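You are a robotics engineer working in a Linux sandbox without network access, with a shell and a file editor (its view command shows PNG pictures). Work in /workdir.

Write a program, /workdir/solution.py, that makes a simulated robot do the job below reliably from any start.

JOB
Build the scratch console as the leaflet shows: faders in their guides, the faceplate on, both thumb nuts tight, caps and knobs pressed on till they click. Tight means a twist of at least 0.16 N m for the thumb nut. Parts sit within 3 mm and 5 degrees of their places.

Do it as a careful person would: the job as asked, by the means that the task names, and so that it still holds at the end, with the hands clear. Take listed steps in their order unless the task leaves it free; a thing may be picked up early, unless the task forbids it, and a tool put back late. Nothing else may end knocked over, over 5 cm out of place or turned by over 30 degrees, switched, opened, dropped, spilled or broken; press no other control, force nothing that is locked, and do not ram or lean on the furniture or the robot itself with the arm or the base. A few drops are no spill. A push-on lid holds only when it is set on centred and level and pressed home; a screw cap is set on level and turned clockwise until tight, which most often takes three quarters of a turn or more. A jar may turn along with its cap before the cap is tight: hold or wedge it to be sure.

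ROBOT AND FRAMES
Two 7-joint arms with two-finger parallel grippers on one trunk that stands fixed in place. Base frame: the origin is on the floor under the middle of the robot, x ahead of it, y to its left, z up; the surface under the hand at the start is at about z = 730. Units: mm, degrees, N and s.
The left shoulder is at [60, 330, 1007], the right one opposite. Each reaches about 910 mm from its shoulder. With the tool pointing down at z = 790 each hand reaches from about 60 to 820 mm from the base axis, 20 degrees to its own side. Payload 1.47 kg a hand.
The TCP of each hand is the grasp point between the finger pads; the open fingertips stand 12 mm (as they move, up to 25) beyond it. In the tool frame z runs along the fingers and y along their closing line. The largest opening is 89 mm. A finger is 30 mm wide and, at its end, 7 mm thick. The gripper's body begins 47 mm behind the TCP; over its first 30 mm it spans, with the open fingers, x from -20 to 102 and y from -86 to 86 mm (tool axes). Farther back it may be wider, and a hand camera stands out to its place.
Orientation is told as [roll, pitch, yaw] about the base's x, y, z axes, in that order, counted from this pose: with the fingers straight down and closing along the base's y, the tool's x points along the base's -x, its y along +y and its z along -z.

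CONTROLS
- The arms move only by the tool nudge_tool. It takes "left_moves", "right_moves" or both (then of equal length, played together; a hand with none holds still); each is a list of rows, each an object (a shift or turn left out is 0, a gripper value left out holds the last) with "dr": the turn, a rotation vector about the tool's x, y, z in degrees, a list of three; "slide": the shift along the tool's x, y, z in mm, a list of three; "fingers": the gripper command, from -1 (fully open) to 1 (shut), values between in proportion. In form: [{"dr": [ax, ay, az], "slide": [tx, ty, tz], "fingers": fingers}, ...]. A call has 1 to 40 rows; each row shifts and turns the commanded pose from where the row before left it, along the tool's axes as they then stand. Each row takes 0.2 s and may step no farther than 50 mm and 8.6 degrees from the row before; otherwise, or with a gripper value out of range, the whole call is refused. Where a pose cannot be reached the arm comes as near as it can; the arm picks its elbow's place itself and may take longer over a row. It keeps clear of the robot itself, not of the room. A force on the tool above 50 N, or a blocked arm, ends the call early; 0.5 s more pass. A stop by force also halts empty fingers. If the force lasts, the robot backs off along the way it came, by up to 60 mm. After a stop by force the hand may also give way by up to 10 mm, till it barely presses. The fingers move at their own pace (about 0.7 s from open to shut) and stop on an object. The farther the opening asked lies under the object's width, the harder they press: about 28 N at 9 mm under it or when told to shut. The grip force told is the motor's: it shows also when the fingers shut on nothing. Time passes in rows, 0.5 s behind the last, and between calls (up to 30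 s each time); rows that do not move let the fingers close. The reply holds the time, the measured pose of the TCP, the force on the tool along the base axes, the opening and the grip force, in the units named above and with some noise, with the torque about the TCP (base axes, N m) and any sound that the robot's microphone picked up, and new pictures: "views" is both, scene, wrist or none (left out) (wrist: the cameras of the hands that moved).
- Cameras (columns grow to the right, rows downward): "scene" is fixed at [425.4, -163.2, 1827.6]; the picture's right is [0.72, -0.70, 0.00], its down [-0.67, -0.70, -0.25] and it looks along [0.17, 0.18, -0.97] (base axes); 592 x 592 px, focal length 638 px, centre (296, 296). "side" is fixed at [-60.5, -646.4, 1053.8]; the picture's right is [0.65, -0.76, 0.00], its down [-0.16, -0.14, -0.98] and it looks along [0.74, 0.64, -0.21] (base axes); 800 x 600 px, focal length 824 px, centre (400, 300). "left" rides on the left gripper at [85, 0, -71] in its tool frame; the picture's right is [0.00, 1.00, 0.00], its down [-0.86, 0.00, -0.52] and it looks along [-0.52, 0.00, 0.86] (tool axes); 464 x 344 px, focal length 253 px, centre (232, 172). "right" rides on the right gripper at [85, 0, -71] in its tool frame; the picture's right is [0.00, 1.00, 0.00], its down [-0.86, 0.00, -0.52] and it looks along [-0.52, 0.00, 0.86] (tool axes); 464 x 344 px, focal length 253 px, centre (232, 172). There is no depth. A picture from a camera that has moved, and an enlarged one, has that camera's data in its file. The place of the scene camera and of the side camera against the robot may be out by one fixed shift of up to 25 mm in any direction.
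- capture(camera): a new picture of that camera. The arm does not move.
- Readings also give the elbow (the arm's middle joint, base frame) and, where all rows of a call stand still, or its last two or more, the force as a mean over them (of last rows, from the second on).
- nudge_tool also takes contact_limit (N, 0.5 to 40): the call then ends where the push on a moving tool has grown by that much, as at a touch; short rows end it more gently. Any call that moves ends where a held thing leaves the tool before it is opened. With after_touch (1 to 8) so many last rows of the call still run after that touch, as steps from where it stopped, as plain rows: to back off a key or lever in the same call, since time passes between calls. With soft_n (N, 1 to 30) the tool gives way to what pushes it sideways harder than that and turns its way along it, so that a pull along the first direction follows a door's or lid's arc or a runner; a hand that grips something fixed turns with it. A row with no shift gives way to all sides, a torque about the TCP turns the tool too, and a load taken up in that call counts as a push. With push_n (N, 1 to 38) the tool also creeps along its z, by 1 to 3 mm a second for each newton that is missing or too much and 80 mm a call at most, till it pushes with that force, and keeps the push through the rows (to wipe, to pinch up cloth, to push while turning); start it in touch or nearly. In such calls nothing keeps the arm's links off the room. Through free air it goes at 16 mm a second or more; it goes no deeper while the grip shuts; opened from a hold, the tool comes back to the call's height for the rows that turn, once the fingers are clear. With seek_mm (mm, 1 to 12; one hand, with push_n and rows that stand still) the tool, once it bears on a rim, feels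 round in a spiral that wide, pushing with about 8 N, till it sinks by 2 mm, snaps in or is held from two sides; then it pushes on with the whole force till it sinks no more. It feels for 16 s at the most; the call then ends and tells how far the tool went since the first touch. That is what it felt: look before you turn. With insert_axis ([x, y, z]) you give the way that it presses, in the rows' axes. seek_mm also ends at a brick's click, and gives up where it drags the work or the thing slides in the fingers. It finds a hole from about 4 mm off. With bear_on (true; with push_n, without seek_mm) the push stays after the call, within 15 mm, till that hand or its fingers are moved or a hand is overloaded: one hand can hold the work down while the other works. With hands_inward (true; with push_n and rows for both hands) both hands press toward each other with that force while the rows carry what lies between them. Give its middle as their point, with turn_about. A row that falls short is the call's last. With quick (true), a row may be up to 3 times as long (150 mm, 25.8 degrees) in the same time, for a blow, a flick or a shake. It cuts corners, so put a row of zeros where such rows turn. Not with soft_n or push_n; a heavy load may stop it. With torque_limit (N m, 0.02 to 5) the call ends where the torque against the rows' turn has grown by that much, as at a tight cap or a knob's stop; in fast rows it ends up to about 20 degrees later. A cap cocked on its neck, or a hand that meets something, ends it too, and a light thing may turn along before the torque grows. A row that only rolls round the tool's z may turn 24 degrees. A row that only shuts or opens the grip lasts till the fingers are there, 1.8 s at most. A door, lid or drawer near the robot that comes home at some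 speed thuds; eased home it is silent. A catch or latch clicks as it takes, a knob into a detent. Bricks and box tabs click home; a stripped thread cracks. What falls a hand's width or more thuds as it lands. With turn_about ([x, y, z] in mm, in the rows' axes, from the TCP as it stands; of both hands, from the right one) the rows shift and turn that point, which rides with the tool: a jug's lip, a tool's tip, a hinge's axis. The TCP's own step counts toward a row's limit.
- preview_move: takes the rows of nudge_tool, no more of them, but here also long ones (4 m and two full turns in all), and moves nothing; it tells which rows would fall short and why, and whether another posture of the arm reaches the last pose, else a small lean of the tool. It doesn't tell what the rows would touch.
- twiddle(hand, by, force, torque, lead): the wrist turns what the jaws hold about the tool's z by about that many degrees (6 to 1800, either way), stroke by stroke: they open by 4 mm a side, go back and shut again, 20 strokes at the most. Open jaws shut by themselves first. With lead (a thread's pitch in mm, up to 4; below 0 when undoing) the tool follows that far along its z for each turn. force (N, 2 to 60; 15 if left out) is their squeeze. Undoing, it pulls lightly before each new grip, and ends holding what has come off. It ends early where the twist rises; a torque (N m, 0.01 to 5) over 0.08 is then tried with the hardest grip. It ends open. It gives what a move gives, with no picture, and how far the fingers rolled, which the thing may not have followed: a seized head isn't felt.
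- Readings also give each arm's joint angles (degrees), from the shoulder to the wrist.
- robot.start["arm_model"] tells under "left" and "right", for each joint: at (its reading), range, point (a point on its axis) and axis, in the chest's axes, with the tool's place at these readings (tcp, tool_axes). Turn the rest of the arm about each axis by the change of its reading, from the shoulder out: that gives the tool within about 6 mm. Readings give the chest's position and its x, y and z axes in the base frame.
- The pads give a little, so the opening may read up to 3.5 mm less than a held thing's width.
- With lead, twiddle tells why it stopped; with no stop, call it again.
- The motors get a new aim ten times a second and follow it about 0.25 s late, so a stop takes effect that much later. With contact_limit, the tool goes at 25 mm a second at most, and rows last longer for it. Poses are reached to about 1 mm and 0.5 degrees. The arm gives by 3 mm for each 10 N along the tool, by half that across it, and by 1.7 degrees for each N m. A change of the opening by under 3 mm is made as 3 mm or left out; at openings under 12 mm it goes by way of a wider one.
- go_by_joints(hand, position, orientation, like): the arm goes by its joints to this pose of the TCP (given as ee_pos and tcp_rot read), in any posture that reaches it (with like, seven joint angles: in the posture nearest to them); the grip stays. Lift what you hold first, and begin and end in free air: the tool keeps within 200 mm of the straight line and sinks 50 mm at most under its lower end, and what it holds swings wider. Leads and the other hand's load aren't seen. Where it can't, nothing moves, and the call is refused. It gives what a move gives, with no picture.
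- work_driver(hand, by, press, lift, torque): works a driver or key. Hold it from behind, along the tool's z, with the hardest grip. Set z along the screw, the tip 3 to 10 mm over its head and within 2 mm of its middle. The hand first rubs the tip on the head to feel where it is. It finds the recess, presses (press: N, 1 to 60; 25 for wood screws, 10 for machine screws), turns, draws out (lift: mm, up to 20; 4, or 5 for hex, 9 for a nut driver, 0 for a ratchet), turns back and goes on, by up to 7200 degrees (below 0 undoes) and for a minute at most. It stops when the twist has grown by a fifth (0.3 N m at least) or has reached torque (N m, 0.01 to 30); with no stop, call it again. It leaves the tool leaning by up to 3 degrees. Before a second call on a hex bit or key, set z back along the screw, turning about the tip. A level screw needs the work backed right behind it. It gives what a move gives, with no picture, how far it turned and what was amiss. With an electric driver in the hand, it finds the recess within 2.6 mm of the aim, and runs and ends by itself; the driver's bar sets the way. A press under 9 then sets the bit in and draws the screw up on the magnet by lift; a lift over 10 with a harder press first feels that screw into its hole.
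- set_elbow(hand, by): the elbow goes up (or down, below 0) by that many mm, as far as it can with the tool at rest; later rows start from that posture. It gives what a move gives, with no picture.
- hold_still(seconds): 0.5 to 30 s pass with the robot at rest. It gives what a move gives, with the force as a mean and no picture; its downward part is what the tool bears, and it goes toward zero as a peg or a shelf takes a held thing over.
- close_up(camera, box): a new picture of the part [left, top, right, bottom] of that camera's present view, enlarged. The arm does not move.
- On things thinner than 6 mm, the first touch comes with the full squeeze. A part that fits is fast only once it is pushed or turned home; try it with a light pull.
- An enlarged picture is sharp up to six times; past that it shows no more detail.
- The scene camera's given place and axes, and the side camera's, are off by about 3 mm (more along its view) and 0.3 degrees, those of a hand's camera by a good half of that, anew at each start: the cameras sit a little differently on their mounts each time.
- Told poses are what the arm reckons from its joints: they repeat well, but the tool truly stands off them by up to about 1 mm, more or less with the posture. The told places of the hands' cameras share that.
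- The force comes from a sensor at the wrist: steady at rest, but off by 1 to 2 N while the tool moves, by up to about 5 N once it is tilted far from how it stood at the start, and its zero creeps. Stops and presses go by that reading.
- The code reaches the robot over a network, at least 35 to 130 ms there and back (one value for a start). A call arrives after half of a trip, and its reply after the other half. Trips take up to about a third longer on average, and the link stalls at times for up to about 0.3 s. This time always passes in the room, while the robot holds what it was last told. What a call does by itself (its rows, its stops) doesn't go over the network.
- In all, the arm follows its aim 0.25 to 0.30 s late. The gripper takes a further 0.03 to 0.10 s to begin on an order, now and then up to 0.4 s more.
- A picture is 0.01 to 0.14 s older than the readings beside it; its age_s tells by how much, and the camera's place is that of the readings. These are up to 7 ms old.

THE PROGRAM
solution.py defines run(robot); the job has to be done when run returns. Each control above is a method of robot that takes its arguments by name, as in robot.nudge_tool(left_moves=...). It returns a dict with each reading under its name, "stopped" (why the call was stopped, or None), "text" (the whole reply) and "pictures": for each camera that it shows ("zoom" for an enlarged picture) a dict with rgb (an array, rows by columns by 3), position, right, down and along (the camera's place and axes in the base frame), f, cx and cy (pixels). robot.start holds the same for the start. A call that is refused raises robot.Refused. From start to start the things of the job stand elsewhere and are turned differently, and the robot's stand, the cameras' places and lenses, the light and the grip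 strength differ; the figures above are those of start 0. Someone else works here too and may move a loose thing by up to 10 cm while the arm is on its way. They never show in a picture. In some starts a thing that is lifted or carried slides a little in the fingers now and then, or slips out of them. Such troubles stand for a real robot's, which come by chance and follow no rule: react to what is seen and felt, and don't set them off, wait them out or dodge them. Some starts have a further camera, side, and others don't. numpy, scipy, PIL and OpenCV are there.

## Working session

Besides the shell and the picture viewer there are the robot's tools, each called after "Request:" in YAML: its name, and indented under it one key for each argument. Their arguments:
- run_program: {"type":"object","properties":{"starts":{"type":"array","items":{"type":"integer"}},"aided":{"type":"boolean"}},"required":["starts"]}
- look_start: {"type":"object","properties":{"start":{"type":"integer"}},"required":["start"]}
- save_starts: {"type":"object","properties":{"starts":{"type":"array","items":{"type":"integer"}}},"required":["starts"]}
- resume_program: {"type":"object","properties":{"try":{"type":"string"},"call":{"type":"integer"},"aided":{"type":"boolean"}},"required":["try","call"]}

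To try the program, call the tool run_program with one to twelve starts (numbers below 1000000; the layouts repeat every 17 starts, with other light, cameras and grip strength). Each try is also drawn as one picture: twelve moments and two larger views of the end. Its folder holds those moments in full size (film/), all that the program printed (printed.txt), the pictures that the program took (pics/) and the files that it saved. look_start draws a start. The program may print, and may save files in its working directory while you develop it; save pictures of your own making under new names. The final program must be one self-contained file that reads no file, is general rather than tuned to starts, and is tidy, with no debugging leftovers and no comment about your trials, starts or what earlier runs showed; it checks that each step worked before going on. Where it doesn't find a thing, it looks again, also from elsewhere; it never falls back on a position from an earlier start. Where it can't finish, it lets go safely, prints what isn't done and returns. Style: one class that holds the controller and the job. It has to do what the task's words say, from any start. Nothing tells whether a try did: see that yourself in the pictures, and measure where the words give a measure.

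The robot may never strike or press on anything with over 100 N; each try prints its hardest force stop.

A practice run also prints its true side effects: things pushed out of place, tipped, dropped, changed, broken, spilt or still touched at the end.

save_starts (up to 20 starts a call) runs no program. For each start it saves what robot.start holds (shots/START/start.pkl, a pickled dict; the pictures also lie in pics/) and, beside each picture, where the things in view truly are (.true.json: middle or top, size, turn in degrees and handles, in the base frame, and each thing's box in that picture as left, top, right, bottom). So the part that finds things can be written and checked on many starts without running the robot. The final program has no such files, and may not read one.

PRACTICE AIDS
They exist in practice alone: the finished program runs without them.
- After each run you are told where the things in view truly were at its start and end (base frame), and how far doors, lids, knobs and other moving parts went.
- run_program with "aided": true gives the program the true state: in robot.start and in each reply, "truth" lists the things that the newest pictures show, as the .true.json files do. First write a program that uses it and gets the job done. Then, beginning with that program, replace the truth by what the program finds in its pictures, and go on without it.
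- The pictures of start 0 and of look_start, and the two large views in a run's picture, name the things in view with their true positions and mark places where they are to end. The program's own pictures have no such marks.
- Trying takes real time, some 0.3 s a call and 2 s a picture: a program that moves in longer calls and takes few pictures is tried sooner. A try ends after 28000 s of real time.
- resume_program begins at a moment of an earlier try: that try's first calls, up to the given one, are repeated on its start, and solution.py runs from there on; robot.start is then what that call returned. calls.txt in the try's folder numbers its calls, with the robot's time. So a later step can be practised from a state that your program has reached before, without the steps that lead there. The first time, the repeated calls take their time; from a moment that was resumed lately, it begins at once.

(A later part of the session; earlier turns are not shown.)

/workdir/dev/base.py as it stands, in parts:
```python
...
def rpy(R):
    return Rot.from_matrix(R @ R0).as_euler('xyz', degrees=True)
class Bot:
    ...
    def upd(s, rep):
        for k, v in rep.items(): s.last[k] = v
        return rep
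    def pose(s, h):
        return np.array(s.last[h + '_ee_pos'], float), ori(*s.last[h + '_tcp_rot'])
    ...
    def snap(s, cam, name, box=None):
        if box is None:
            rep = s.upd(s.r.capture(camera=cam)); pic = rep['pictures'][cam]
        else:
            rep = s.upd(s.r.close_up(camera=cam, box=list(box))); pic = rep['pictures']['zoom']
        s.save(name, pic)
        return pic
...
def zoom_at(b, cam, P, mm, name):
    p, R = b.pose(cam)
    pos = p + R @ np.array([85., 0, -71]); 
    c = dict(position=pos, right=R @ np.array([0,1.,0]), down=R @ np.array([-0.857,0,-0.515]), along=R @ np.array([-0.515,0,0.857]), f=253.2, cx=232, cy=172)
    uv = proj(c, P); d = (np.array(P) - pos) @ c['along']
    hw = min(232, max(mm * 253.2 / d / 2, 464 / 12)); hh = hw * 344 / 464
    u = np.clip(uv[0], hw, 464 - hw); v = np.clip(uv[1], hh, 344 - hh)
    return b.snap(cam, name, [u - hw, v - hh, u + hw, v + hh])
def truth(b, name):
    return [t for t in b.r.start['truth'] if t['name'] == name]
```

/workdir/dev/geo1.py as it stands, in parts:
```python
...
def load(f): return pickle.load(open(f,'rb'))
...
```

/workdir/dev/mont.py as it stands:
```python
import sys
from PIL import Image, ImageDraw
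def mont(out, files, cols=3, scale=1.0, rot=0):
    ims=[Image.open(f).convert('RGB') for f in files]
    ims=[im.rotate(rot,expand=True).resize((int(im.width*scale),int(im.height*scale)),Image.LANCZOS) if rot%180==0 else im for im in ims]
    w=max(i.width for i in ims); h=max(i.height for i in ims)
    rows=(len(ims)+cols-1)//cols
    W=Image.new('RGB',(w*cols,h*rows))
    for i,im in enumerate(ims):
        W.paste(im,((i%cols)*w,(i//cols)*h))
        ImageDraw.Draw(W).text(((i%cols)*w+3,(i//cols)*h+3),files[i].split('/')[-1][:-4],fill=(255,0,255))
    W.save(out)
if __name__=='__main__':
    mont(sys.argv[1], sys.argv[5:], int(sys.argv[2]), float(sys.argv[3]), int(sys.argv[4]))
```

View /workdir/tmp/m.png

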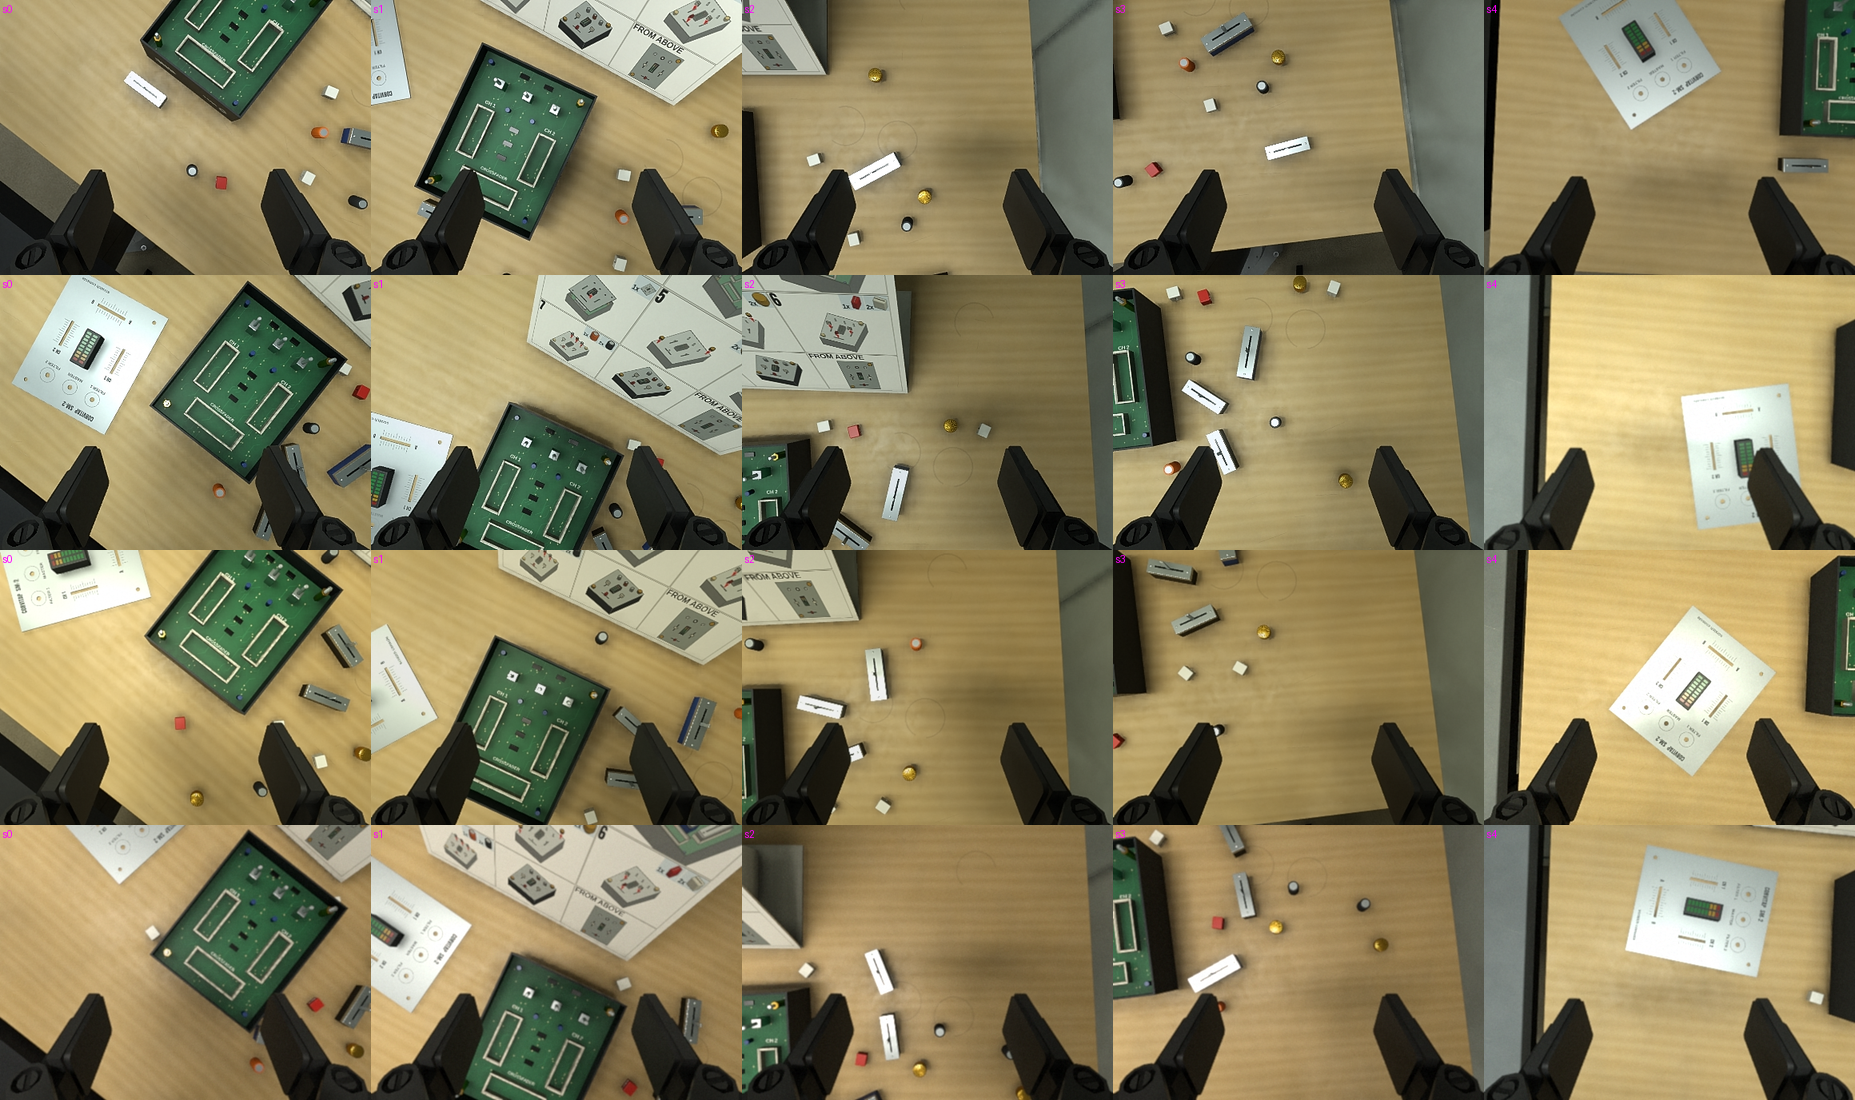

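View /workdir/tmp/m2.png

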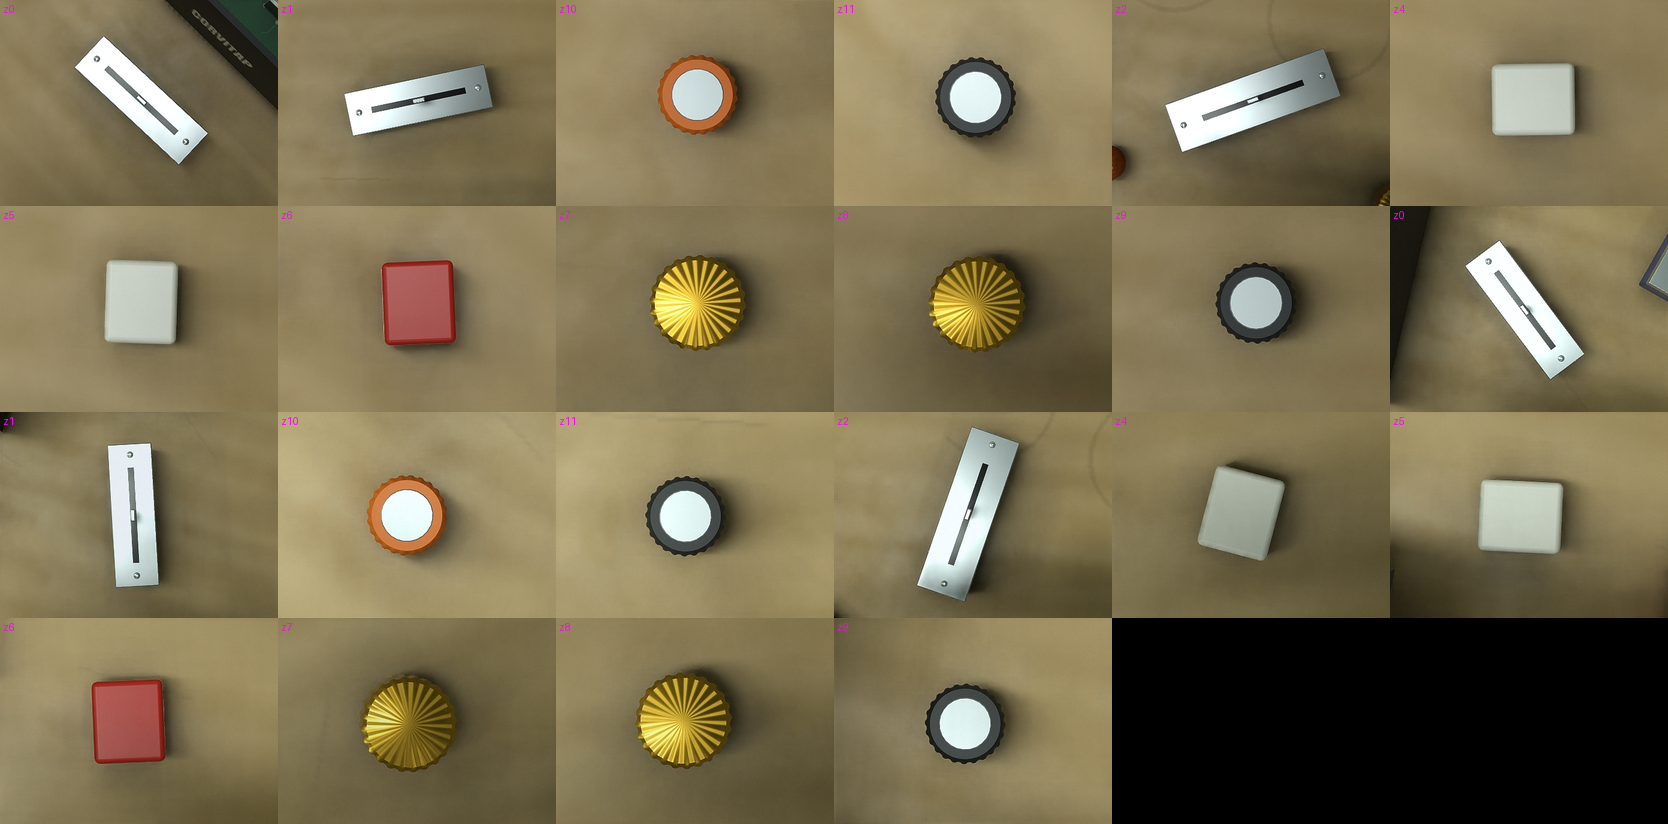

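```bash
cd /workdir && python3 - <<'E'
import json
for t in json.load(open('runs/006_start1/truth.json')): print(t)
import pickle,glob
for s in range(17):
    d=json.load(open(glob.glob('shots/%d/pics/*scene.true.json'%s)[0]))
    d=d if isinstance(d,list) else d.get('things',d)
    print(s,[(t['name'][:3]+t['name'][-3:],[int(v) for v in t['centre'][:2]]) for t in d])
E
cat runs/005_start9/calls.txt | head -20
```

```text
{'name': 'channel fader', 'centre': [503.0, 110.0, 751.0], 'size': [24.0, 78.0, 43.0], 'yaw': 1.0, 'tilt': 0, 'foot_top_z': [730.0, 773.0]}
{'name': 'channel fader', 'centre': [464.0, -356.0, 751.0], 'size': [24.0, 78.0, 43.0], 'yaw': -172.0, 'tilt': 0, 'foot_top_z': [730.0, 773.0]}
{'name': 'crossfader', 'centre': [683.0, -272.0, 751.0], 'size': [28.0, 92.0, 43.0], 'yaw': 25.0, 'tilt': 0, 'foot_top_z': [730.0, 773.0]}
{'name': 'faceplate', 'centre': [714.0, 415.0, 740.0], 'size': [200.0, 250.0, 20.0], 'yaw': 125.0, 'tilt': 0, 'foot_top_z': [730.0, 750.0]}
{'name': 'channel fader cap', 'centre': [710.0, -160.0, 736.0], 'size': [22.0, 12.0, 19.0], 'yaw': -75.0, 'tilt': 90, 'foot_top_z': [730.0, 742.0]}
{'name': 'channel fader cap', 'centre': [559.0, -224.0, 736.0], 'size': [22.0, 12.0, 19.0], 'yaw': 10.0, 'tilt': 90, 'foot_top_z': [730.0, 742.0]}
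{'name': 'crossfader cap', 'centre': [454.0, -104.0, 736.0], 'size': [22.0, 12.0, 19.0], 'yaw': -148.0, 'tilt': 90, 'foot_top_z': [730.0, 742.0]}
{'name': 'thumb nut', 'centre': [630.0, -359.0, 739.0], 'size': [24.0, 24.0, 18.0], 'yaw': -8.0, 'tilt': 0, 'foot_top_z': [730.0, 748.0]}
{'name': 'thumb nut', 'centre': [857.0, -283.0, 739.0], 'size': [24.0, 24.0, 18.0], 'yaw': 118.0, 'tilt': 0, 'foot_top_z': [730.0, 748.0]}
{'name': 'filter knob', 'centre': [580.0, -323.0, 740.0], 'size': [21.0, 21.0, 20.0], 'yaw': -29.0, 'tilt': 0, 'foot_top_z': [730.0, 750.0]}
{'name': 'master knob', 'centre': [638.0, -190.0, 740.0], 'size': [21.0, 21.0, 20.0], 'yaw': 125.0, 'tilt': 0, 'foot_top_z': [730.0, 750.0]}
{'name': 'filter knob', 'centre': [439.0, -47.0, 740.0], 'size': [21.0, 21.0, 20.0], 'yaw': 41.0, 'tilt': 0, 'foot_top_z': [730.0, 750.0]}
{'name': 'console chassis', 'centre': [680.0, 50.0, 773.0], 'size': [200.0, 250.0, 86.0], 'yaw': -90.0, 'tilt': 0, 'foot_top_z': [730.0, 816.0]}
0 [('chader', [546, -285]), ('chader', [478, -3]), ('croder', [797, -221]), ('facate', [665, 322]), ('chacap', [570, -144]), ('chacap', [602, -300]), ('crocap', [700, -309]), ('thunut', [651, -85]), ('thunut', [743, -111]), ('filnob', [463, -317]), ('masnob', [706, -235]), ('filnob', [725, -191]), ('consis', [680, 50])]
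1 [('chader', [503, 110]), ('chader', [464, -356]), ('croder', [683, -272]), ('facate', [714, 415]), ('chacap', [710, -160]), ('chacap', [559, -224]), ('crocap', [454, -104]), ('thunut', [630, -359]), ('thunut', [857, -283]), ('filnob', [580, -323]), ('masnob', [638, -190]), ('filnob', [439, -47]), ('consis', [680, 50])]
2 [('chader', [529, -217]), ('chader', [427, -237]), ('croder', [598, -306]), ('facate', [462, 211]), ('chacap', [701, -474]), ('chacap', [727, -180]), ('crocap', [714, -235]), ('thunut', [347, -453]), ('thunut', [714, -413]), ('filnob', [603, -201]), ('masnob', [407, -139]), ('filnob', [468, -338]), ('consis', [580, -50])]
3 [('chader', [718, -178]), ('chader', [624, -210]), ('croder', [771, -281]), ('facate', [534, 310]), ('chacap', [530, -279]), ('chacap', [532, -179]), ('crocap', [425, -34]), ('thunut', [337, -142]), ('thunut', [589, -330]), ('filnob', [421, -224]), ('masnob', [823, -355]), ('filnob', [838, -58]), ('consis', [630, 0])]
4 [('chader', [451, -93]), ('chader', [505, -212]), ('croder', [744, -414]), ('facate', [611, 312]), ('chacap', [523, -325]), ('chacap', [629, -352]), ('crocap', [784, -338]), ('thunut', [720, -253]), ('thunut', [599, -193]), ('filnob', [574, -134]), ('masnob', [481, -278]), ('filnob', [584, -254]), ('consis', [680, 50])]
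5 [('chader', [727, -283]), ('chader', [610, -296]), ('croder', [477, -227]), ('facate', [638, 292]), ('chacap', [486, 79]), ('chacap', [737, -149]), ('crocap', [569, -240]), ('thunut', [547, -346]), ('thunut', [491, -531]), ('filnob', [568, -509]), ('masnob', [414, -222]), ('filnob', [614, -386]), ('consis', [580, -50])]
6 [('chader', [676, -454]), ('chader', [725, -327]), ('croder', [715, -527]), ('facate', [635, 250]), ('chacap', [557, -215]), ('chacap', [391, -300]), ('crocap', [470, -416]), ('thunut', [578, -367]), ('thunut', [570, -322]), ('filnob', [558, -265]), ('masnob', [338, -178]), ('filnob', [504, -491]), ('consis', [630, -50])]
7 [('chader', [791, -77]), ('chader', [670, -84]), ('croder', [671, -178]), ('facate', [689, 437]), ('chacap', [563, -220]), ('chacap', [558, -277]), ('crocap', [407, 51]), ('thunut', [727, -246]), ('thunut', [533, -64]), ('filnob', [759, -174]), ('masnob', [811, -198]), ('filnob', [594, -71]), ('consis', [680, 100])]
8 [('chader', [724, -421]), ('chader', [730, -199]), ('croder', [482, -548]), ('facate', [580, 287]), ('chacap', [519, 89]), ('chacap', [450, -301]), ('crocap', [520, -250]), ('thunut', [286, -97]), ('thunut', [394, -254]), ('filnob', [652, -244]), ('masnob', [402, -166]), ('filnob', [475, -218]), ('consis', [580, -50])]
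9 [('chader', [425, -326]), ('chader', [534, -412]), ('croder', [631, -349]), ('facate', [389, 192]), ('chacap', [456, -479]), ('chacap', [520, -272]), ('crocap', [612, -519]), ('thunut', [398, -121]), ('thunut', [449, -251]), ('filnob', [416, -29]), ('masnob', [617, -476]), ('filnob', [782, -290]), ('consis', [580, -50])]
10 [('chader', [688, -108]), ('chader', [640, -300]), ('croder', [379, -322]), ('facate', [484, 337]), ('chacap', [589, -136]), ('chacap', [697, -187]), ('crocap', [487, -120]), ('thunut', [638, -215]), ('thunut', [554, -206]), ('filnob', [541, -126]), ('masnob', [422, -207]), ('filnob', [558, -262]), ('consis', [580, 50])]
11 [('chader', [508, -68]), ('chader', [614, -209]), ('croder', [730, -321]), ('facate', [589, 449]), ('chacap', [718, -191]), ('chacap', [567, -114]), ('crocap', [424, 132]), ('thunut', [413, 2]), ('thunut', [701, -94]), ('filnob', [797, 26]), ('masnob', [521, -305]), ('filnob', [748, -51]), ('consis', [630, 100])]
12 [('chader', [645, -194]), ('chader', [644, -450]), ('croder', [671, -334]), ('facate', [561, 328]), ('chacap', [535, -140]), ('chacap', [531, -268]), ('crocap', [592, -267]), ('thunut', [570, -219]), ('thunut', [404, -221]), ('filnob', [512, -218]), ('masnob', [418, -6]), ('filnob', [475, -429]), ('consis', [580, 0])]
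13 [('chader', [778, -310]), ('chader', [649, -276]), ('croder', [542, -427]), ('facate', [559, 298]), ('chacap', [583, -137]), ('chacap', [609, -181]), ('crocap', [564, -341]), ('thunut', [837, -358]), ('thunut', [544, -255]), ('filnob', [511, -145]), ('masnob', [425, -94]), ('filnob', [652, -177]), ('consis', [630, 0])]
14 [('chader', [634, -181]), ('chader', [756, -258]), ('croder', [691, -388]), ('facate', [705, 289]), ('chacap', [567, -234]), ('chacap', [868, -198]), ('crocap', [676, -276]), ('thunut', [766, -145]), ('thunut', [614, -291]), ('filnob', [744, -316]), ('masnob', [854, -103]), ('filnob', [447, -234]), ('consis', [680, 0])]
15 [('chader', [459, -155]), ('chader', [612, -87]), ('croder', [362, -118]), ('facate', [588, 352]), ('chacap', [694, -185]), ('chacap', [412, -259]), ('crocap', [434, -96]), ('thunut', [487, -304]), ('thunut', [529, -257]), ('filnob', [356, -286]), ('masnob', [611, -399]), ('filnob', [517, -81]), ('consis', [580, 50])]
16 [('chader', [448, -95]), ('chader', [588, -163]), ('croder', [381, -326]), ('facate', [613, 391]), ('chacap', [688, -83]), ('chacap', [716, -176]), ('crocap', [668, -315]), ('thunut', [467, -316]), ('thunut', [653, -233]), ('filnob', [348, -203]), ('masnob', [626, -101]), ('filnob', [544, -220]), ('consis', [580, 50])]
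1 1.7 s go_by_joints
2 2.8 s hold_still
3 5.1 s go_by_joints
4 6.3 s hold_still
5 6.3 s capture
6 6.4 s close_up
7 6.4 s close_up
8 7.2 s nudge_tool
9 8.0 s nudge_tool
10 8.8 s nudge_tool
11 9.6 s nudge_tool
12 10.4 s nudge_tool
13 11.2 s nudge_tool
14 11.9 s nudge_tool
15 12.7 s nudge_tool
16 13.5 s nudge_tool
17 14.3 s nudge_tool
18 15.1 s nudge_tool
19 15.9 s nudge_tool
20 16.7 s nudge_tool
```

```bash
cd /workdir && cat > dev/lib2.py <<'E'
LOG = open('log.txt', 'w')
def log(*a):
    print(*a, file=LOG, flush=True)
def toolR(h, lean=0):
    return Rot.from_euler('z', h, degrees=True).as_matrix() @ np.diag([1., -1, -1]) @ Rot.from_euler('y', lean, degrees=True).as_matrix()
def azim(h, p): return np.degrees(np.arctan2(p[1] + (330 if h == 'right' else -330), p[0] - 60))
def wrap(a, m=360): return (a + m / 2) % m - m / 2
def tip(w): return 55 * np.cos(np.arcsin((w / 2 - 9) / 55)) - 29.9
def fing(w): return 1 - 2 * w / 88.8
class B2(Bot):
    def st(s, h, tag):
        L = s.last
        log(tag, 'p', L[h + '_ee_pos'], 'r', L[h + '_tcp_rot'], 'F', L[h + '_ft_force'], 'T', L[h + '_torque'], 'o', L[h + '_opening'], L[h + '_finger_force'], 't', L['clock'], 'STOP %s' % L['stopped'] if L['stopped'] else '')
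    def extra(s, rep):
        known = ('clock', 'left_', 'right_', 'chest', 'truth')
        ex = [l for l in rep['text'].split('\n') if l.strip() and not l.startswith(known)]
        if ex: log('   >>', ex)
    def nudge(s, h, rows, **kw):
        rep = s.upd(s.r.nudge_tool(**{h + '_moves': rows}, **kw)); s.extra(rep); return rep
    def move(s, h, p, R=None, step=45, ang=8, fingers=None, tag='move', still=2, **kw):
        p0, Ra = s.pose(h)
        if R is None: R = Ra
        rows = s.rows(p0, Ra, np.array(p, float), R, step, ang, fingers) + [dict()] * still
        while rows:
            rep = s.nudge(h, rows[:40], **kw); rows = rows[40:]
            if rep['stopped']: break
        s.st(h, tag + ' %s' % np.round(p, 1))
        return rep
    def go(s, h, p, R):
        az = azim(h, p); hd = np.degrees(np.arctan2(R[1,0], R[0,0])); rel = wrap(hd - az)
        like = [az, 30, 0, 90, 0, 60, -rel] if h == 'right' else [-az, 30, 0, 90, 0, 60, rel]
        s.upd(s.r.go_by_joints(hand=h, position=list(map(float, p)), orientation=rpy(R).tolist(), like=like))
        s.nudge(h, [dict()]); s.st(h, 'go'); log('   J', s.last[h + '_joint angles'])
    def grip(s, h, f, tag='grip'):
        s.nudge(h, [dict(fingers=f), dict(), dict()]); s.st(h, tag)
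    def tr(s, name, near=None):
        rep = s.r.capture(camera='scene')
        l = [t for t in rep['truth'] if t['name'] == name]
        if near is not None and l: l = [min(l, key=lambda t: np.linalg.norm(np.array(t['centre'][:2]) - near[:2]))]
        log('   truth', l)
E
cat > dev/e6.py <<'E'
def run(robot):
    b = B2(robot); h = 'right'
    log(robot.start['text'])
    for t in robot.start['truth']: log(t)
    b.go('left', (380, 480, 1000), toolR(25))
    C = np.array([580., -50])
    jobs = [(truth(b, 'channel fader')[0], (-8, 55), 90, 24), (truth(b, 'channel fader')[1], (-8, -55), 90, 24), (truth(b, 'crossfader')[0], (-84, 0), 0, 28)]
    for k, (t, off, close, w) in enumerate(jobs):
        p = np.array(t['centre']); az = azim(h, p); hd = az + wrap(t['yaw'] + 90 - az, 180); R = toolR(hd)
        z = 730 + 12.5 + tip(w)
        b.go(h, [p[0], p[1], 900], R)
        b.move(h, [p[0], p[1], z + 45], R, fingers=fing(w + 16))
        b.snap(h, 'f%d_a' % k)
        b.move(h, [p[0], p[1], z], R, step=15); b.move(h, [p[0], p[1], z], R)
        b.grip(h, 1); b.snap(h, 'f%d_b' % k)
        b.move(h, [p[0], p[1], 890], R, step=25)
        zoom_at(b, h, b.pose(h)[0] - [0, 0, 15], 130, 'f%d_c' % k)
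        q = C + off + [(0, 0), (1.2, 1.2), (-2, 0)][k]; az = azim(h, q); hd = az + wrap(close + 90 - az, 180); R = toolR(hd)
        b.move(h, [q[0], q[1], 890], R)
        b.move(h, [q[0], q[1], z + 44 + 22], R, step=20); b.move(h, [q[0], q[1], z + 44 + 16], R)
        b.snap(h, 'f%d_d' % k)
        b.move(h, [q[0], q[1], z + 44 - 4], R, step=3, contact_limit=6, tag='down')
        b.nudge(h, [dict()] * 3); b.st(h, 'still')
        b.nudge(h, [dict()] * 10, push_n=12); b.st(h, 'push')
        b.nudge(h, [dict()] * 3); b.st(h, 'still')
        if b.pose(h)[0][2] > z + 44 + 3:
            b.nudge(h, [dict()] * 10, push_n=12, seek_mm=4); b.st(h, 'seek')
            b.nudge(h, [dict()] * 3); b.st(h, 'still')
        b.grip(h, fing(w + 10), 'open'); b.snap(h, 'f%d_e' % k)
        b.move(h, b.pose(h)[0] + [0, 0, 90], step=25)
E
cat dev/base.py dev/lib2.py dev/e6.py > solution.py
```

```text
(no output)
```

Request:
run_program:
  starts: [9]
  aided: true

```text
start 9: the program ran to its end; ended at 93 s after 67 calls; force stops 0; side effects: none; picture: runs/007_start9/film.png
truly, at the start (base frame, mm): channel fader middle [425.0, -326.0, 751.0], turned 134.0 degrees; channel fader middle [534.0, -412.0, 751.0], turned -46.0 degrees; crossfader middle [631.0, -349.0, 751.0], turned 44.0 degrees; faceplate middle [389.0, 192.0, 740.0], turned 84.0 degrees; channel fader cap middle [456.0, -479.0, 736.0], turned 55.0 degrees; channel fader cap middle [520.0, -272.0, 736.0], turned -55.0 degrees; crossfader cap middle [612.0, -519.0, 736.0], turned -168.0 degrees; thumb nut middle [398.0, -121.0, 739.0], turned -134.0 degrees; thumb nut middle [449.0, -251.0, 739.0], turned -24.0 degrees; filter knob middle [416.0, -29.0, 740.0], turned 37.0 degrees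; master knob middle [617.0, -476.0, 740.0], turned -114.0 degrees; filter knob middle [782.0, -290.0, 740.0], turned -87.0 degrees; console chassis middle [580.0, -50.0, 773.0], turned -90.0 degrees
truly, at the end (base frame, mm): channel fader middle [372.0, -277.0, 752.0], turned 139.0 degrees; channel fader middle [572.0, -104.0, 794.0], turned -90.0 degrees; crossfader middle [496.0, -49.0, 794.0], turned -180.0 degrees; faceplate middle [389.0, 192.0, 740.0], turned 84.0 degrees; channel fader cap middle [456.0, -479.0, 736.0], turned 55.0 degrees; channel fader cap middle [520.0, -272.0, 736.0], turned -55.0 degrees; crossfader cap middle [612.0, -519.0, 736.0], turned -168.0 degrees; thumb nut middle [398.0, -121.0, 739.0], turned -134.0 degrees; thumb nut middle [449.0, -251.0, 739.0], turned -24.0 degrees; filter knob middle [416.0, -29.0, 740.0], turned 37.0 degrees; master knob middle [617.0, -476.0, 740.0], turned -114.0 degrees; filter knob middle [782.0, -290.0, 740.0], turned -87.0 degrees; console chassis middle [580.0, -50.0, 773.0], turned -90.0 degrees; console leaflet middle [888.0, 10.0, 863.0], turned -93.0 degrees
```

```bash
cd /workdir && cut -c1-260 runs/007_start9/log.txt | grep -v "^{" && python3 dev/mont.py tmp/m.png 5 0.8 0 runs/007_start9/f[012]_?.png
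```

```text
clock: 0.0
left_ee_pos: [389.0, 40.8, 1094.4]
left_tcp_rot: [-0.1, 0.1, 0.0]
left_ft_force: [0.0, 0.0, 0.0]
left_torque: [0.0, 0.0, 0.0]
left_opening: 88.8
left_finger_force: 0.1
left_joint angles: [34.3, -7.7, 6.4, 104.3, 1.0, 83.3, -139.5]
left_elbow: [67.0, 317.9, 1304.1]
right_ee_pos: [382.5, -260.4, 1093.5]
right_tcp_rot: [0.0, 0.0, 0.0]
right_ft_force: [0.0, 0.0, 0.0]
right_torque: [0.0, 0.0, 0.0]
right_opening: 88.8
right_finger_force: 0.1
right_joint angles: [74.6, -43.2, -40.4, 121.2, -26.4, 93.9, -139.2]
right_elbow: [47.2, -503.9, 1248.0]
chest position: [-0.0, 0.1, 1007.2]
chest axes: [[1.0, 0.0004, 0.0], [-0.0004, 1.0, 0.0], [0.0, 0.0, 1.0]]
   >> ["left joints allow a turn about the tool's z of: [240.0, -240.0]"]
go p [379.9, 479.8, 1000.3] r [0.1, -0.1, -155.0] F [0.2, -0.4, -0.3] T [0.06, 0.04, 0.0] o 88.8 0.0 t 4.3 
   J [-24.5, -23.8, -0.6, 134.6, -0.1, 69.2, 0.0]
   >> ["right joints allow a turn about the tool's z of: [260.0, -140.0]"]
go p [424.5, -326.1, 899.9] r [-0.1, -0.1, -136.2] F [0.1, 0.1, 0.0] T [-0.02, 0.03, 0.0] o 88.8 0.1 t 7.8 
   J [5.3, -15.0, -4.7, 144.2, -1.5, 50.9, -42.1]
   >> ["right joints allow a turn about the tool's z of: [220.0, -130.0]"]
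move [ 425.  -326.   812.5] p [425.8, -325.9, 813.1] r [0.2, 0.1, -135.7] F [-0.2, -0.4, 0.3] T [0.06, -0.03, 0.0] o 40.3 0.1 t 9.2 
   >> ["right joints allow a turn about the tool's z of: [220.0, -130.0]"]
move [ 425.  -326.   767.5] p [424.6, -325.6, 766.6] r [0.1, 0.0, -136.2] F [0.1, 0.1, 0.4] T [-0.02, 0.02, 0.01] o 40.3 0.1 t 11.1 
   >> ["right joints allow a turn about the tool's z of: [220.0, -130.0]"]
move [ 425.  -326.   767.5] p [425.5, -326.1, 767.8] r [-0.3, -0.2, -135.7] F [0.2, 0.1, 0.2] T [-0.03, 0.02, 0.0] o 40.3 0.2 t 12.3 
   >> ["right joints allow a turn about the tool's z of: [220.0, -130.0]"]
grip p [425.6, -326.1, 767.9] r [-0.3, -0.2, -135.7] F [0.2, 0.2, 0.4] T [-0.04, 0.02, -0.01] o 0.0 20.7 t 13.9 
   >> ["right joints allow a turn about the tool's z of: [260.0, -140.0]"]
move [ 425. -326.  890.] p [423.6, -326.5, 890.0] r [0.1, 0.0, -136.2] F [0.0, -0.1, 0.0] T [-0.01, 0.01, 0.0] o 0.0 21.1 t 16.0 
   >> ["right joints allow a turn about the tool's z of: [150.0, -230.0]"]
move [572.   5. 890.] p [572.7, 5.1, 890.6] r [-0.2, 0.1, -180.0] F [0.1, 0.0, 0.1] T [-0.01, 0.02, 0.01] o 0.0 20.8 t 18.9 
   >> ["right joints allow a turn about the tool's z of: [170.0, -240.0]"]
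move [572.    5.  833.5] p [571.7, 4.7, 833.4] r [-0.2, 0.1, -179.9] F [0.0, -0.1, 0.4] T [0.0, -0.01, 0.0] o 0.0 20.7 t 20.5 
   >> ["right joints allow a turn about the tool's z of: [170.0, -240.0]"]
move [572.    5.  827.5] p [572.1, 5.4, 827.8] r [0.3, 0.0, -179.9] F [0.1, -0.1, 0.2] T [0.0, 0.01, 0.0] o 0.0 20.8 t 21.7 
   >> ["right joints allow a turn about the tool's z of: [170.0, -240.0]"]
down [572.    5.  807.5] p [572.0, 4.7, 807.7] r [0.3, 0.0, -179.9] F [-0.2, -0.1, 0.0] T [0.01, -0.03, 0.0] o 0.0 20.3 t 24.3 
   >> ["right joints allow a turn about the tool's z of: [170.0, -240.0]"]
still p [572.0, 4.7, 807.8] r [0.3, 0.0, -179.9] F [0.0, 0.0, -0.1] T [0.0, -0.02, 0.0] o 0.0 20.5 t 25.4 
   >> ["right joints allow a turn about the tool's z of: [170.0, -240.0]"]
push p [572.5, 5.0, 799.3] r [0.1, 0.2, 179.9] F [-5.9, -4.1, 11.9] T [-0.07, 0.1, 0.09] o 0.0 21.8 t 28.0 
   >> ["right joints allow a turn about the tool's z of: [170.0, -240.0]"]
still p [572.6, 5.0, 799.3] r [0.1, 0.2, 179.8] F [-5.8, -4.1, 11.6] T [-0.08, 0.11, 0.09] o 0.0 22.0 t 29.2 
   >> ["right joints allow a turn about the tool's z of: [170.0, -240.0]"]
open p [572.6, 4.8, 798.8] r [0.2, 0.1, 179.8] F [1.5, -0.2, -1.2] T [0.0, 0.0, 0.11] o 34.7 0.2 t 31.4 
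   >> ["right joints allow a turn about the tool's z of: [150.0, -230.0]"]
move [572.6   4.8 888.8] p [572.3, 4.8, 882.1] r [0.1, 0.1, 179.7] F [0.2, -0.2, 0.0] T [0.02, 0.03, -0.01] o 33.9 0.0 t 33.4 
   >> ["right joints allow a turn about the tool's z of: [230.0, -120.0]"]
go p [534.2, -412.0, 900.0] r [0.1, 0.0, -136.1] F [0.2, 0.0, -0.1] T [0.0, 0.03, 0.0] o 33.9 0.0 t 36.9 
   J [-11.5, 6.5, 1.7, 120.7, -0.3, 52.8, -53.4]
   >> ["right joints allow a turn about the tool's z of: [270.0, -130.0]"]
move [ 534.  -412.   812.5] p [533.3, -411.8, 812.2] r [0.0, -0.1, -136.1] F [-0.2, 0.1, 0.0] T [-0.04, -0.03, 0.01] o 40.0 0.0 t 38.2 
   >> ["right joints allow a turn about the tool's z of: [270.0, -160.0]"]
move [ 534.  -412.   767.5] p [534.6, -411.9, 767.5] r [0.1, 0.0, -136.1] F [0.0, -0.1, -0.2] T [0.0, 0.0, 0.02] o 40.0 0.0 t 40.0 
   >> ["right joints allow a turn about the tool's z of: [270.0, -160.0]"]
move [ 534.  -412.   767.5] p [533.7, -411.6, 767.6] r [0.1, 0.0, -135.6] F [-0.1, -0.2, 0.0] T [0.02, -0.02, 0.01] o 40.0 0.1 t 41.2 
   >> ["right joints allow a turn about the tool's z of: [270.0, -160.0]"]
grip p [533.7, -411.6, 767.6] r [0.0, 0.0, -135.6] F [-0.1, -0.2, 0.3] T [0.04, -0.02, 0.01] o 24.1 27.9 t 42.8 
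   >> ["right joints allow a turn about the tool's z of: [230.0, -120.0]"]
move [ 534. -412.  890.] p [534.2, -413.3, 890.8] r [-0.4, 0.3, -136.1] F [0.0, 0.1, -0.4] T [-0.03, -0.02, 0.0] o 24.1 28.0 t 44.9 
   >> ["right joints allow a turn about the tool's z of: [160.0, -230.0]"]
move [ 573.2 -103.8  890. ] p [573.1, -103.4, 888.0] r [0.2, -0.1, -179.8] F [0.1, -0.1, -0.3] T [0.0, 0.01, 0.01] o 24.1 27.8 t 47.5 
   >> ["right joints allow a turn about the tool's z of: [180.0, -230.0]"]
move [ 573.2 -103.8  833.5] p [573.1, -103.6, 833.4] r [0.2, 0.0, 179.7] F [-0.1, -0.2, -0.4] T [0.03, -0.01, 0.0] o 24.1 28.1 t 49.0 
   >> ["right joints allow a turn about the tool's z of: [190.0, -230.0]"]
move [ 573.2 -103.8  827.5] p [573.3, -104.3, 827.8] r [0.1, 0.1, -179.8] F [0.1, 0.0, -0.6] T [-0.02, 0.03, 0.0] o 24.1 27.7 t 50.2 
   >> ["right joints allow a turn about the tool's z of: [190.0, -230.0]", "stopped in row 4 (right hand): the force on the tool changed by as much as was asked; the commanded pose now lies on the row's line, as far along as the tool got"]
down [ 573.2 -103.8  807.5] p [573.2, -104.4, 821.8] r [0.2, 0.0, -179.8] F [-0.4, -0.8, 0.3] T [-0.03, 0.01, -0.03] o 24.1 27.9 t 51.7 STOP stopped in row 4 (right hand): the force on the tool changed by as much as was asked; the commanded pose now lies on th
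   >> ["right joints allow a turn about the tool's z of: [190.0, -230.0]"]
still p [573.4, -104.2, 822.0] r [0.2, 0.1, -179.8] F [-0.2, -0.9, 0.2] T [0.0, 0.01, -0.03] o 24.1 28.3 t 52.9 
   >> ["right joints allow a turn about the tool's z of: [190.0, -230.0]"]
push p [573.2, -104.2, 821.7] r [0.2, 0.4, -179.8] F [-6.1, -3.6, 10.9] T [-0.08, -0.01, 0.0] o 24.1 27.5 t 55.5 
   >> ["right joints allow a turn about the tool's z of: [190.0, -230.0]"]
still p [573.2, -104.2, 821.7] r [0.2, 0.4, -179.8] F [-6.2, -3.7, 10.8] T [-0.06, -0.03, -0.01] o 24.1 27.9 t 56.7 
   >> ["right joints allow a turn about the tool's z of: [190.0, -230.0]", 'the right tool went since the first touch: [-0.6, -0.5, -8.6]', 'stopped in row 10 (right hand): it sank and bears again, or is held from two sides; the commanded pose is now the measu
seek p [572.3, -104.8, 813.3] r [-0.3, -0.1, -180.0] F [-0.1, -0.2, 1.3] T [-0.05, -0.02, -0.01] o 24.1 27.8 t 59.2 STOP stopped in row 10 (right hand): it sank and bears again, or is held from two sides; the commanded pose is now the measured one
   >> ["right joints allow a turn about the tool's z of: [190.0, -230.0]"]
still p [572.6, -104.8, 813.3] r [-0.3, -0.1, 180.0] F [-0.4, -0.2, 0.5] T [0.0, -0.03, 0.0] o 24.1 27.8 t 60.4 
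   >> ["right joints allow a turn about the tool's z of: [190.0, -230.0]"]
open p [572.6, -104.8, 813.3] r [-0.3, -0.1, 180.0] F [0.2, 0.0, 0.1] T [-0.02, 0.03, 0.0] o 33.9 0.1 t 61.8 
   >> ["right joints allow a turn about the tool's z of: [160.0, -230.0]"]
move [ 572.6 -104.8  903.3] p [573.0, -104.8, 902.5] r [-0.3, -0.1, 180.0] F [-0.2, -0.2, -0.1] T [0.02, -0.04, 0.01] o 33.9 0.0 t 63.8 
   >> ["right joints allow a turn about the tool's z of: [140.0, -230.0]"]
go p [631.4, -348.8, 900.1] r [0.0, -0.1, 133.9] F [0.0, 0.2, -0.2] T [-0.05, 0.0, 0.0] o 33.9 0.1 t 65.9 
   J [3.6, 23.0, -6.4, 98.0, 3.0, 59.2, 42.3]
   >> ["right joints allow a turn about the tool's z of: [160.0, -250.0]"]
move [ 631.  -349.   812.4] p [630.8, -349.7, 812.2] r [0.0, -0.1, 133.9] F [-0.2, 0.1, -0.1] T [-0.03, -0.03, 0.0] o 44.0 0.0 t 67.2 
   >> ["right joints allow a turn about the tool's z of: [160.0, -250.0]"]
move [ 631.  -349.   767.4] p [631.1, -348.7, 767.3] r [-0.2, 0.2, 134.4] F [0.2, 0.0, 0.1] T [0.0, 0.03, 0.0] o 44.0 0.0 t 69.0 
   >> ["right joints allow a turn about the tool's z of: [160.0, -250.0]"]
move [ 631.  -349.   767.4] p [631.3, -348.8, 767.3] r [0.1, -0.2, 133.9] F [-0.2, -0.3, 0.0] T [0.03, -0.04, -0.01] o 44.0 0.1 t 70.4 
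   >> ["right joints allow a turn about the tool's z of: [160.0, -250.0]"]
grip p [631.2, -348.9, 767.3] r [0.1, -0.2, 133.9] F [-0.3, -0.3, 0.0] T [0.0, -0.03, -0.01] o 28.0 28.6 t 71.8 
   >> ["right joints allow a turn about the tool's z of: [140.0, -230.0]"]
move [ 631. -349.  890.] p [630.7, -349.1, 890.7] r [0.3, 0.3, 133.9] F [-0.1, -0.1, -0.7] T [0.01, -0.01, 0.0] o 28.0 27.8 t 74.0 
   >> ["right joints allow a turn about the tool's z of: [230.0, -150.0]"]
move [494. -50. 890.] p [494.2, -49.7, 890.7] r [0.2, 0.3, -90.0] F [0.0, -0.1, -0.8] T [-0.01, -0.01, 0.0] o 28.0 27.4 t 78.8 
   >> ["right joints allow a turn about the tool's z of: [240.0, -150.0]"]
move [494.  -50.  833.4] p [492.9, -50.1, 832.8] r [-0.2, 0.0, -90.1] F [0.0, -0.1, -0.6] T [0.01, 0.0, -0.01] o 28.0 28.1 t 80.3 
   >> ["right joints allow a turn about the tool's z of: [240.0, -150.0]"]
move [494.  -50.  827.4] p [494.6, -50.1, 827.8] r [-0.1, 0.1, -90.1] F [-0.2, 0.1, -0.7] T [-0.04, -0.04, 0.0] o 28.0 27.6 t 81.5 
   >> ["right joints allow a turn about the tool's z of: [270.0, -160.0]"]
down [494.  -50.  807.4] p [495.6, -49.9, 810.3] r [0.3, -0.2, -89.9] F [2.6, -0.1, 3.7] T [-0.07, -0.02, 0.07] o 28.0 27.8 t 84.1 
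   >> ["right joints allow a turn about the tool's z of: [270.0, -160.0]"]
still p [495.6, -49.9, 810.3] r [0.3, -0.2, -89.9] F [2.4, 0.1, 3.5] T [-0.08, -0.05, 0.06] o 28.0 27.9 t 85.2 
   >> ["right joints allow a turn about the tool's z of: [270.0, -160.0]"]
push p [495.8, -49.7, 810.2] r [0.2, -0.2, -90.0] F [0.0, -1.6, 10.2] T [-0.14, 0.1, 0.02] o 28.0 27.6 t 87.8 
   >> ["right joints allow a turn about the tool's z of: [270.0, -160.0]"]
still p [495.8, -49.7, 810.2] r [0.2, -0.2, -90.0] F [0.0, -1.8, 10.1] T [-0.11, 0.1, 0.02] o 28.0 27.8 t 89.0 
   >> ["right joints allow a turn about the tool's z of: [270.0, -160.0]"]
open p [495.7, -49.8, 810.3] r [0.2, -0.2, -89.9] F [0.2, -0.1, 0.1] T [0.02, 0.03, -0.02] o 38.1 0.0 t 90.8 
   >> ["right joints allow a turn about the tool's z of: [230.0, -150.0]"]
move [495.7 -49.8 900.3] p [493.6, -50.5, 893.8] r [0.2, -0.2, -89.9] F [0.1, -0.1, 0.0] T [0.01, 0.02, -0.01] o 38.1 0.1 t 92.8 
```

View /workdir/tmp/m.png

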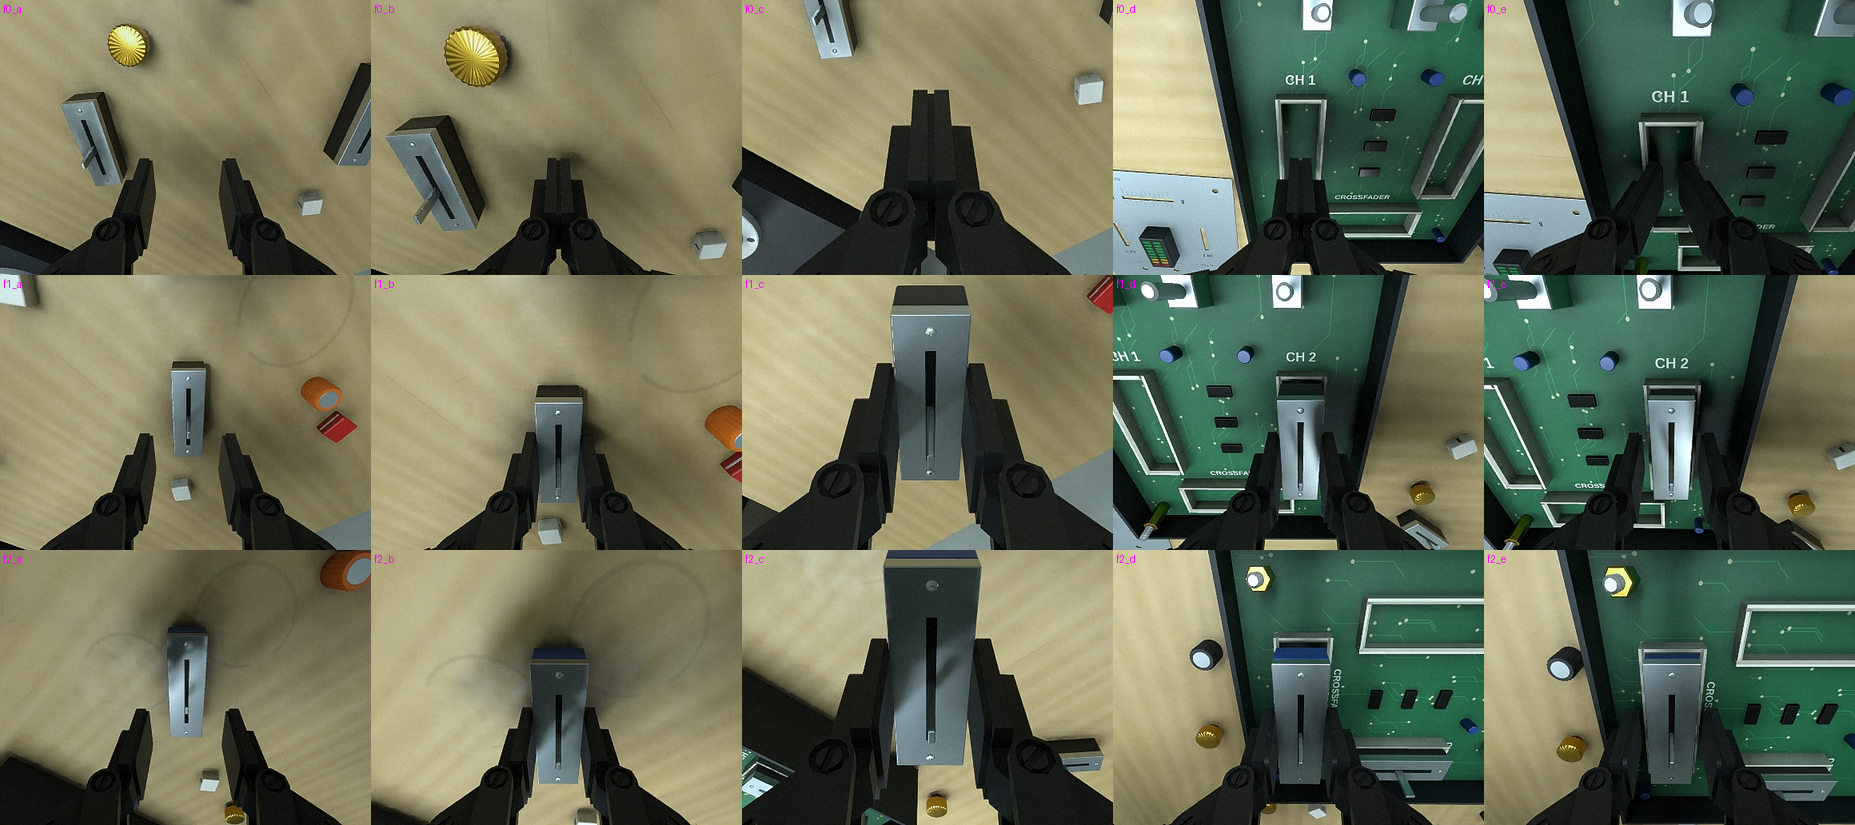

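```bash
cd /workdir && python3 - <<'E'
s=open('dev/lib2.py').read()
s=s.replace("known = ('clock', 'left_', 'right_', 'chest', 'truth')","known = ('clock', 'left_', 'right_', 'chest', 'truth', 'left joints', 'right joints')")
s=s.replace("'STOP %s' % L['stopped'] if L['stopped'] else ''","'STOP' if L['stopped'] else ''")
s=s.replace("""        log('   truth', l)""","""        log('   truth', [(t['centre'], t['yaw'], t['tilt']) for t in l]); return l""")
open('dev/lib2.py','w').write(s)
E
cat > dev/e7.py <<'E'
def run(robot):
    b = B2(robot); h = 'right'
    C = np.array([580., -50])
    b.go(h, [400, -450, 950], toolR(0))
    t = b.tr('channel fader', [372, -277])[0]; w = 24; k = 0
    p = np.array(t['centre']); az = azim(h, p); hd = az + wrap(t['yaw'] + 90 - az, 180); R = toolR(hd)
    z = 730 + 12.5 + tip(w)
    b.go(h, [p[0], p[1], 900], R)
    b.move(h, [p[0], p[1], z + 45], R, fingers=fing(w + 16))
    b.move(h, [p[0], p[1], z], R, step=15)
    b.grip(h, 1)
    b.move(h, [p[0], p[1], 890], R, step=25)
    q = C + (-8, 55); R = toolR(0)
    b.move(h, [q[0], q[1], 890], R)
    b.move(h, [q[0], q[1], z + 44 + 16], R)
    b.move(h, [q[0], q[1], z + 44 - 4], R, step=3, contact_limit=6, tag='down')
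    b.nudge(h, [dict()] * 10, push_n=10, seek_mm=4); b.st(h, 'seek')
    b.grip(h, fing(w + 10), 'open')
    b.move(h, b.pose(h)[0] + [0, 0, 90], step=25)
    b.go(h, [400, -450, 950], toolR(0))
    h = 'left'
    t = b.tr('faceplate')[0]; p = np.array(t['centre']); yaw = t['yaw'] + 90; w = 30
    R = toolR(yaw - 180); z = 730 + 4 + tip(w)
    b.go(h, [p[0], p[1], 900], R)
    b.move(h, [p[0], p[1], z + 45], R, fingers=fing(w + 16)); b.snap(h, 'p_a')
    b.move(h, [p[0], p[1], z], R, step=15)
    b.grip(h, 1); b.snap(h, 'p_b')
    b.move(h, [p[0], p[1], 880], R, step=20); b.snap(h, 'p_c')
    b.move(h, [p[0] + 30, p[1], 880], toolR(-90), step=20)
    R = toolR(-180)
    b.move(h, [C[0], C[1], 880], R, step=30); b.snap(h, 'p_d')
    b.move(h, [C[0], C[1], z + 66 + 24], R, step=10);  b.move(h, [C[0], C[1], z + 66 + 23], R); b.snap(h, 'p_e'); b.snap('scene', 'p_es'); b.tr('faceplate')
    b.move(h, [C[0], C[1], z + 66 - 3], R, step=2, contact_limit=5, tag='down'); b.nudge(h, [dict()] * 3); b.st(h, 'still')
    b.snap(h, 'p_f'); b.tr('faceplate')
    if b.pose(h)[0][2] > z + 66 + 2:
        b.nudge(h, [dict()] * 10, push_n=8, seek_mm=3); b.st(h, 'seek')
        b.snap(h, 'p_g'); b.tr('faceplate')
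    b.grip(h, fing(w + 10), 'open')
    b.move(h, b.pose(h)[0] + [0, 0, 90], step=25); b.snap(h, 'p_h')
    b.go('left', (380, 480, 1000), toolR(25))
E
cat dev/base.py dev/lib2.py dev/e7.py > solution.py
```

```text
(no output)
```

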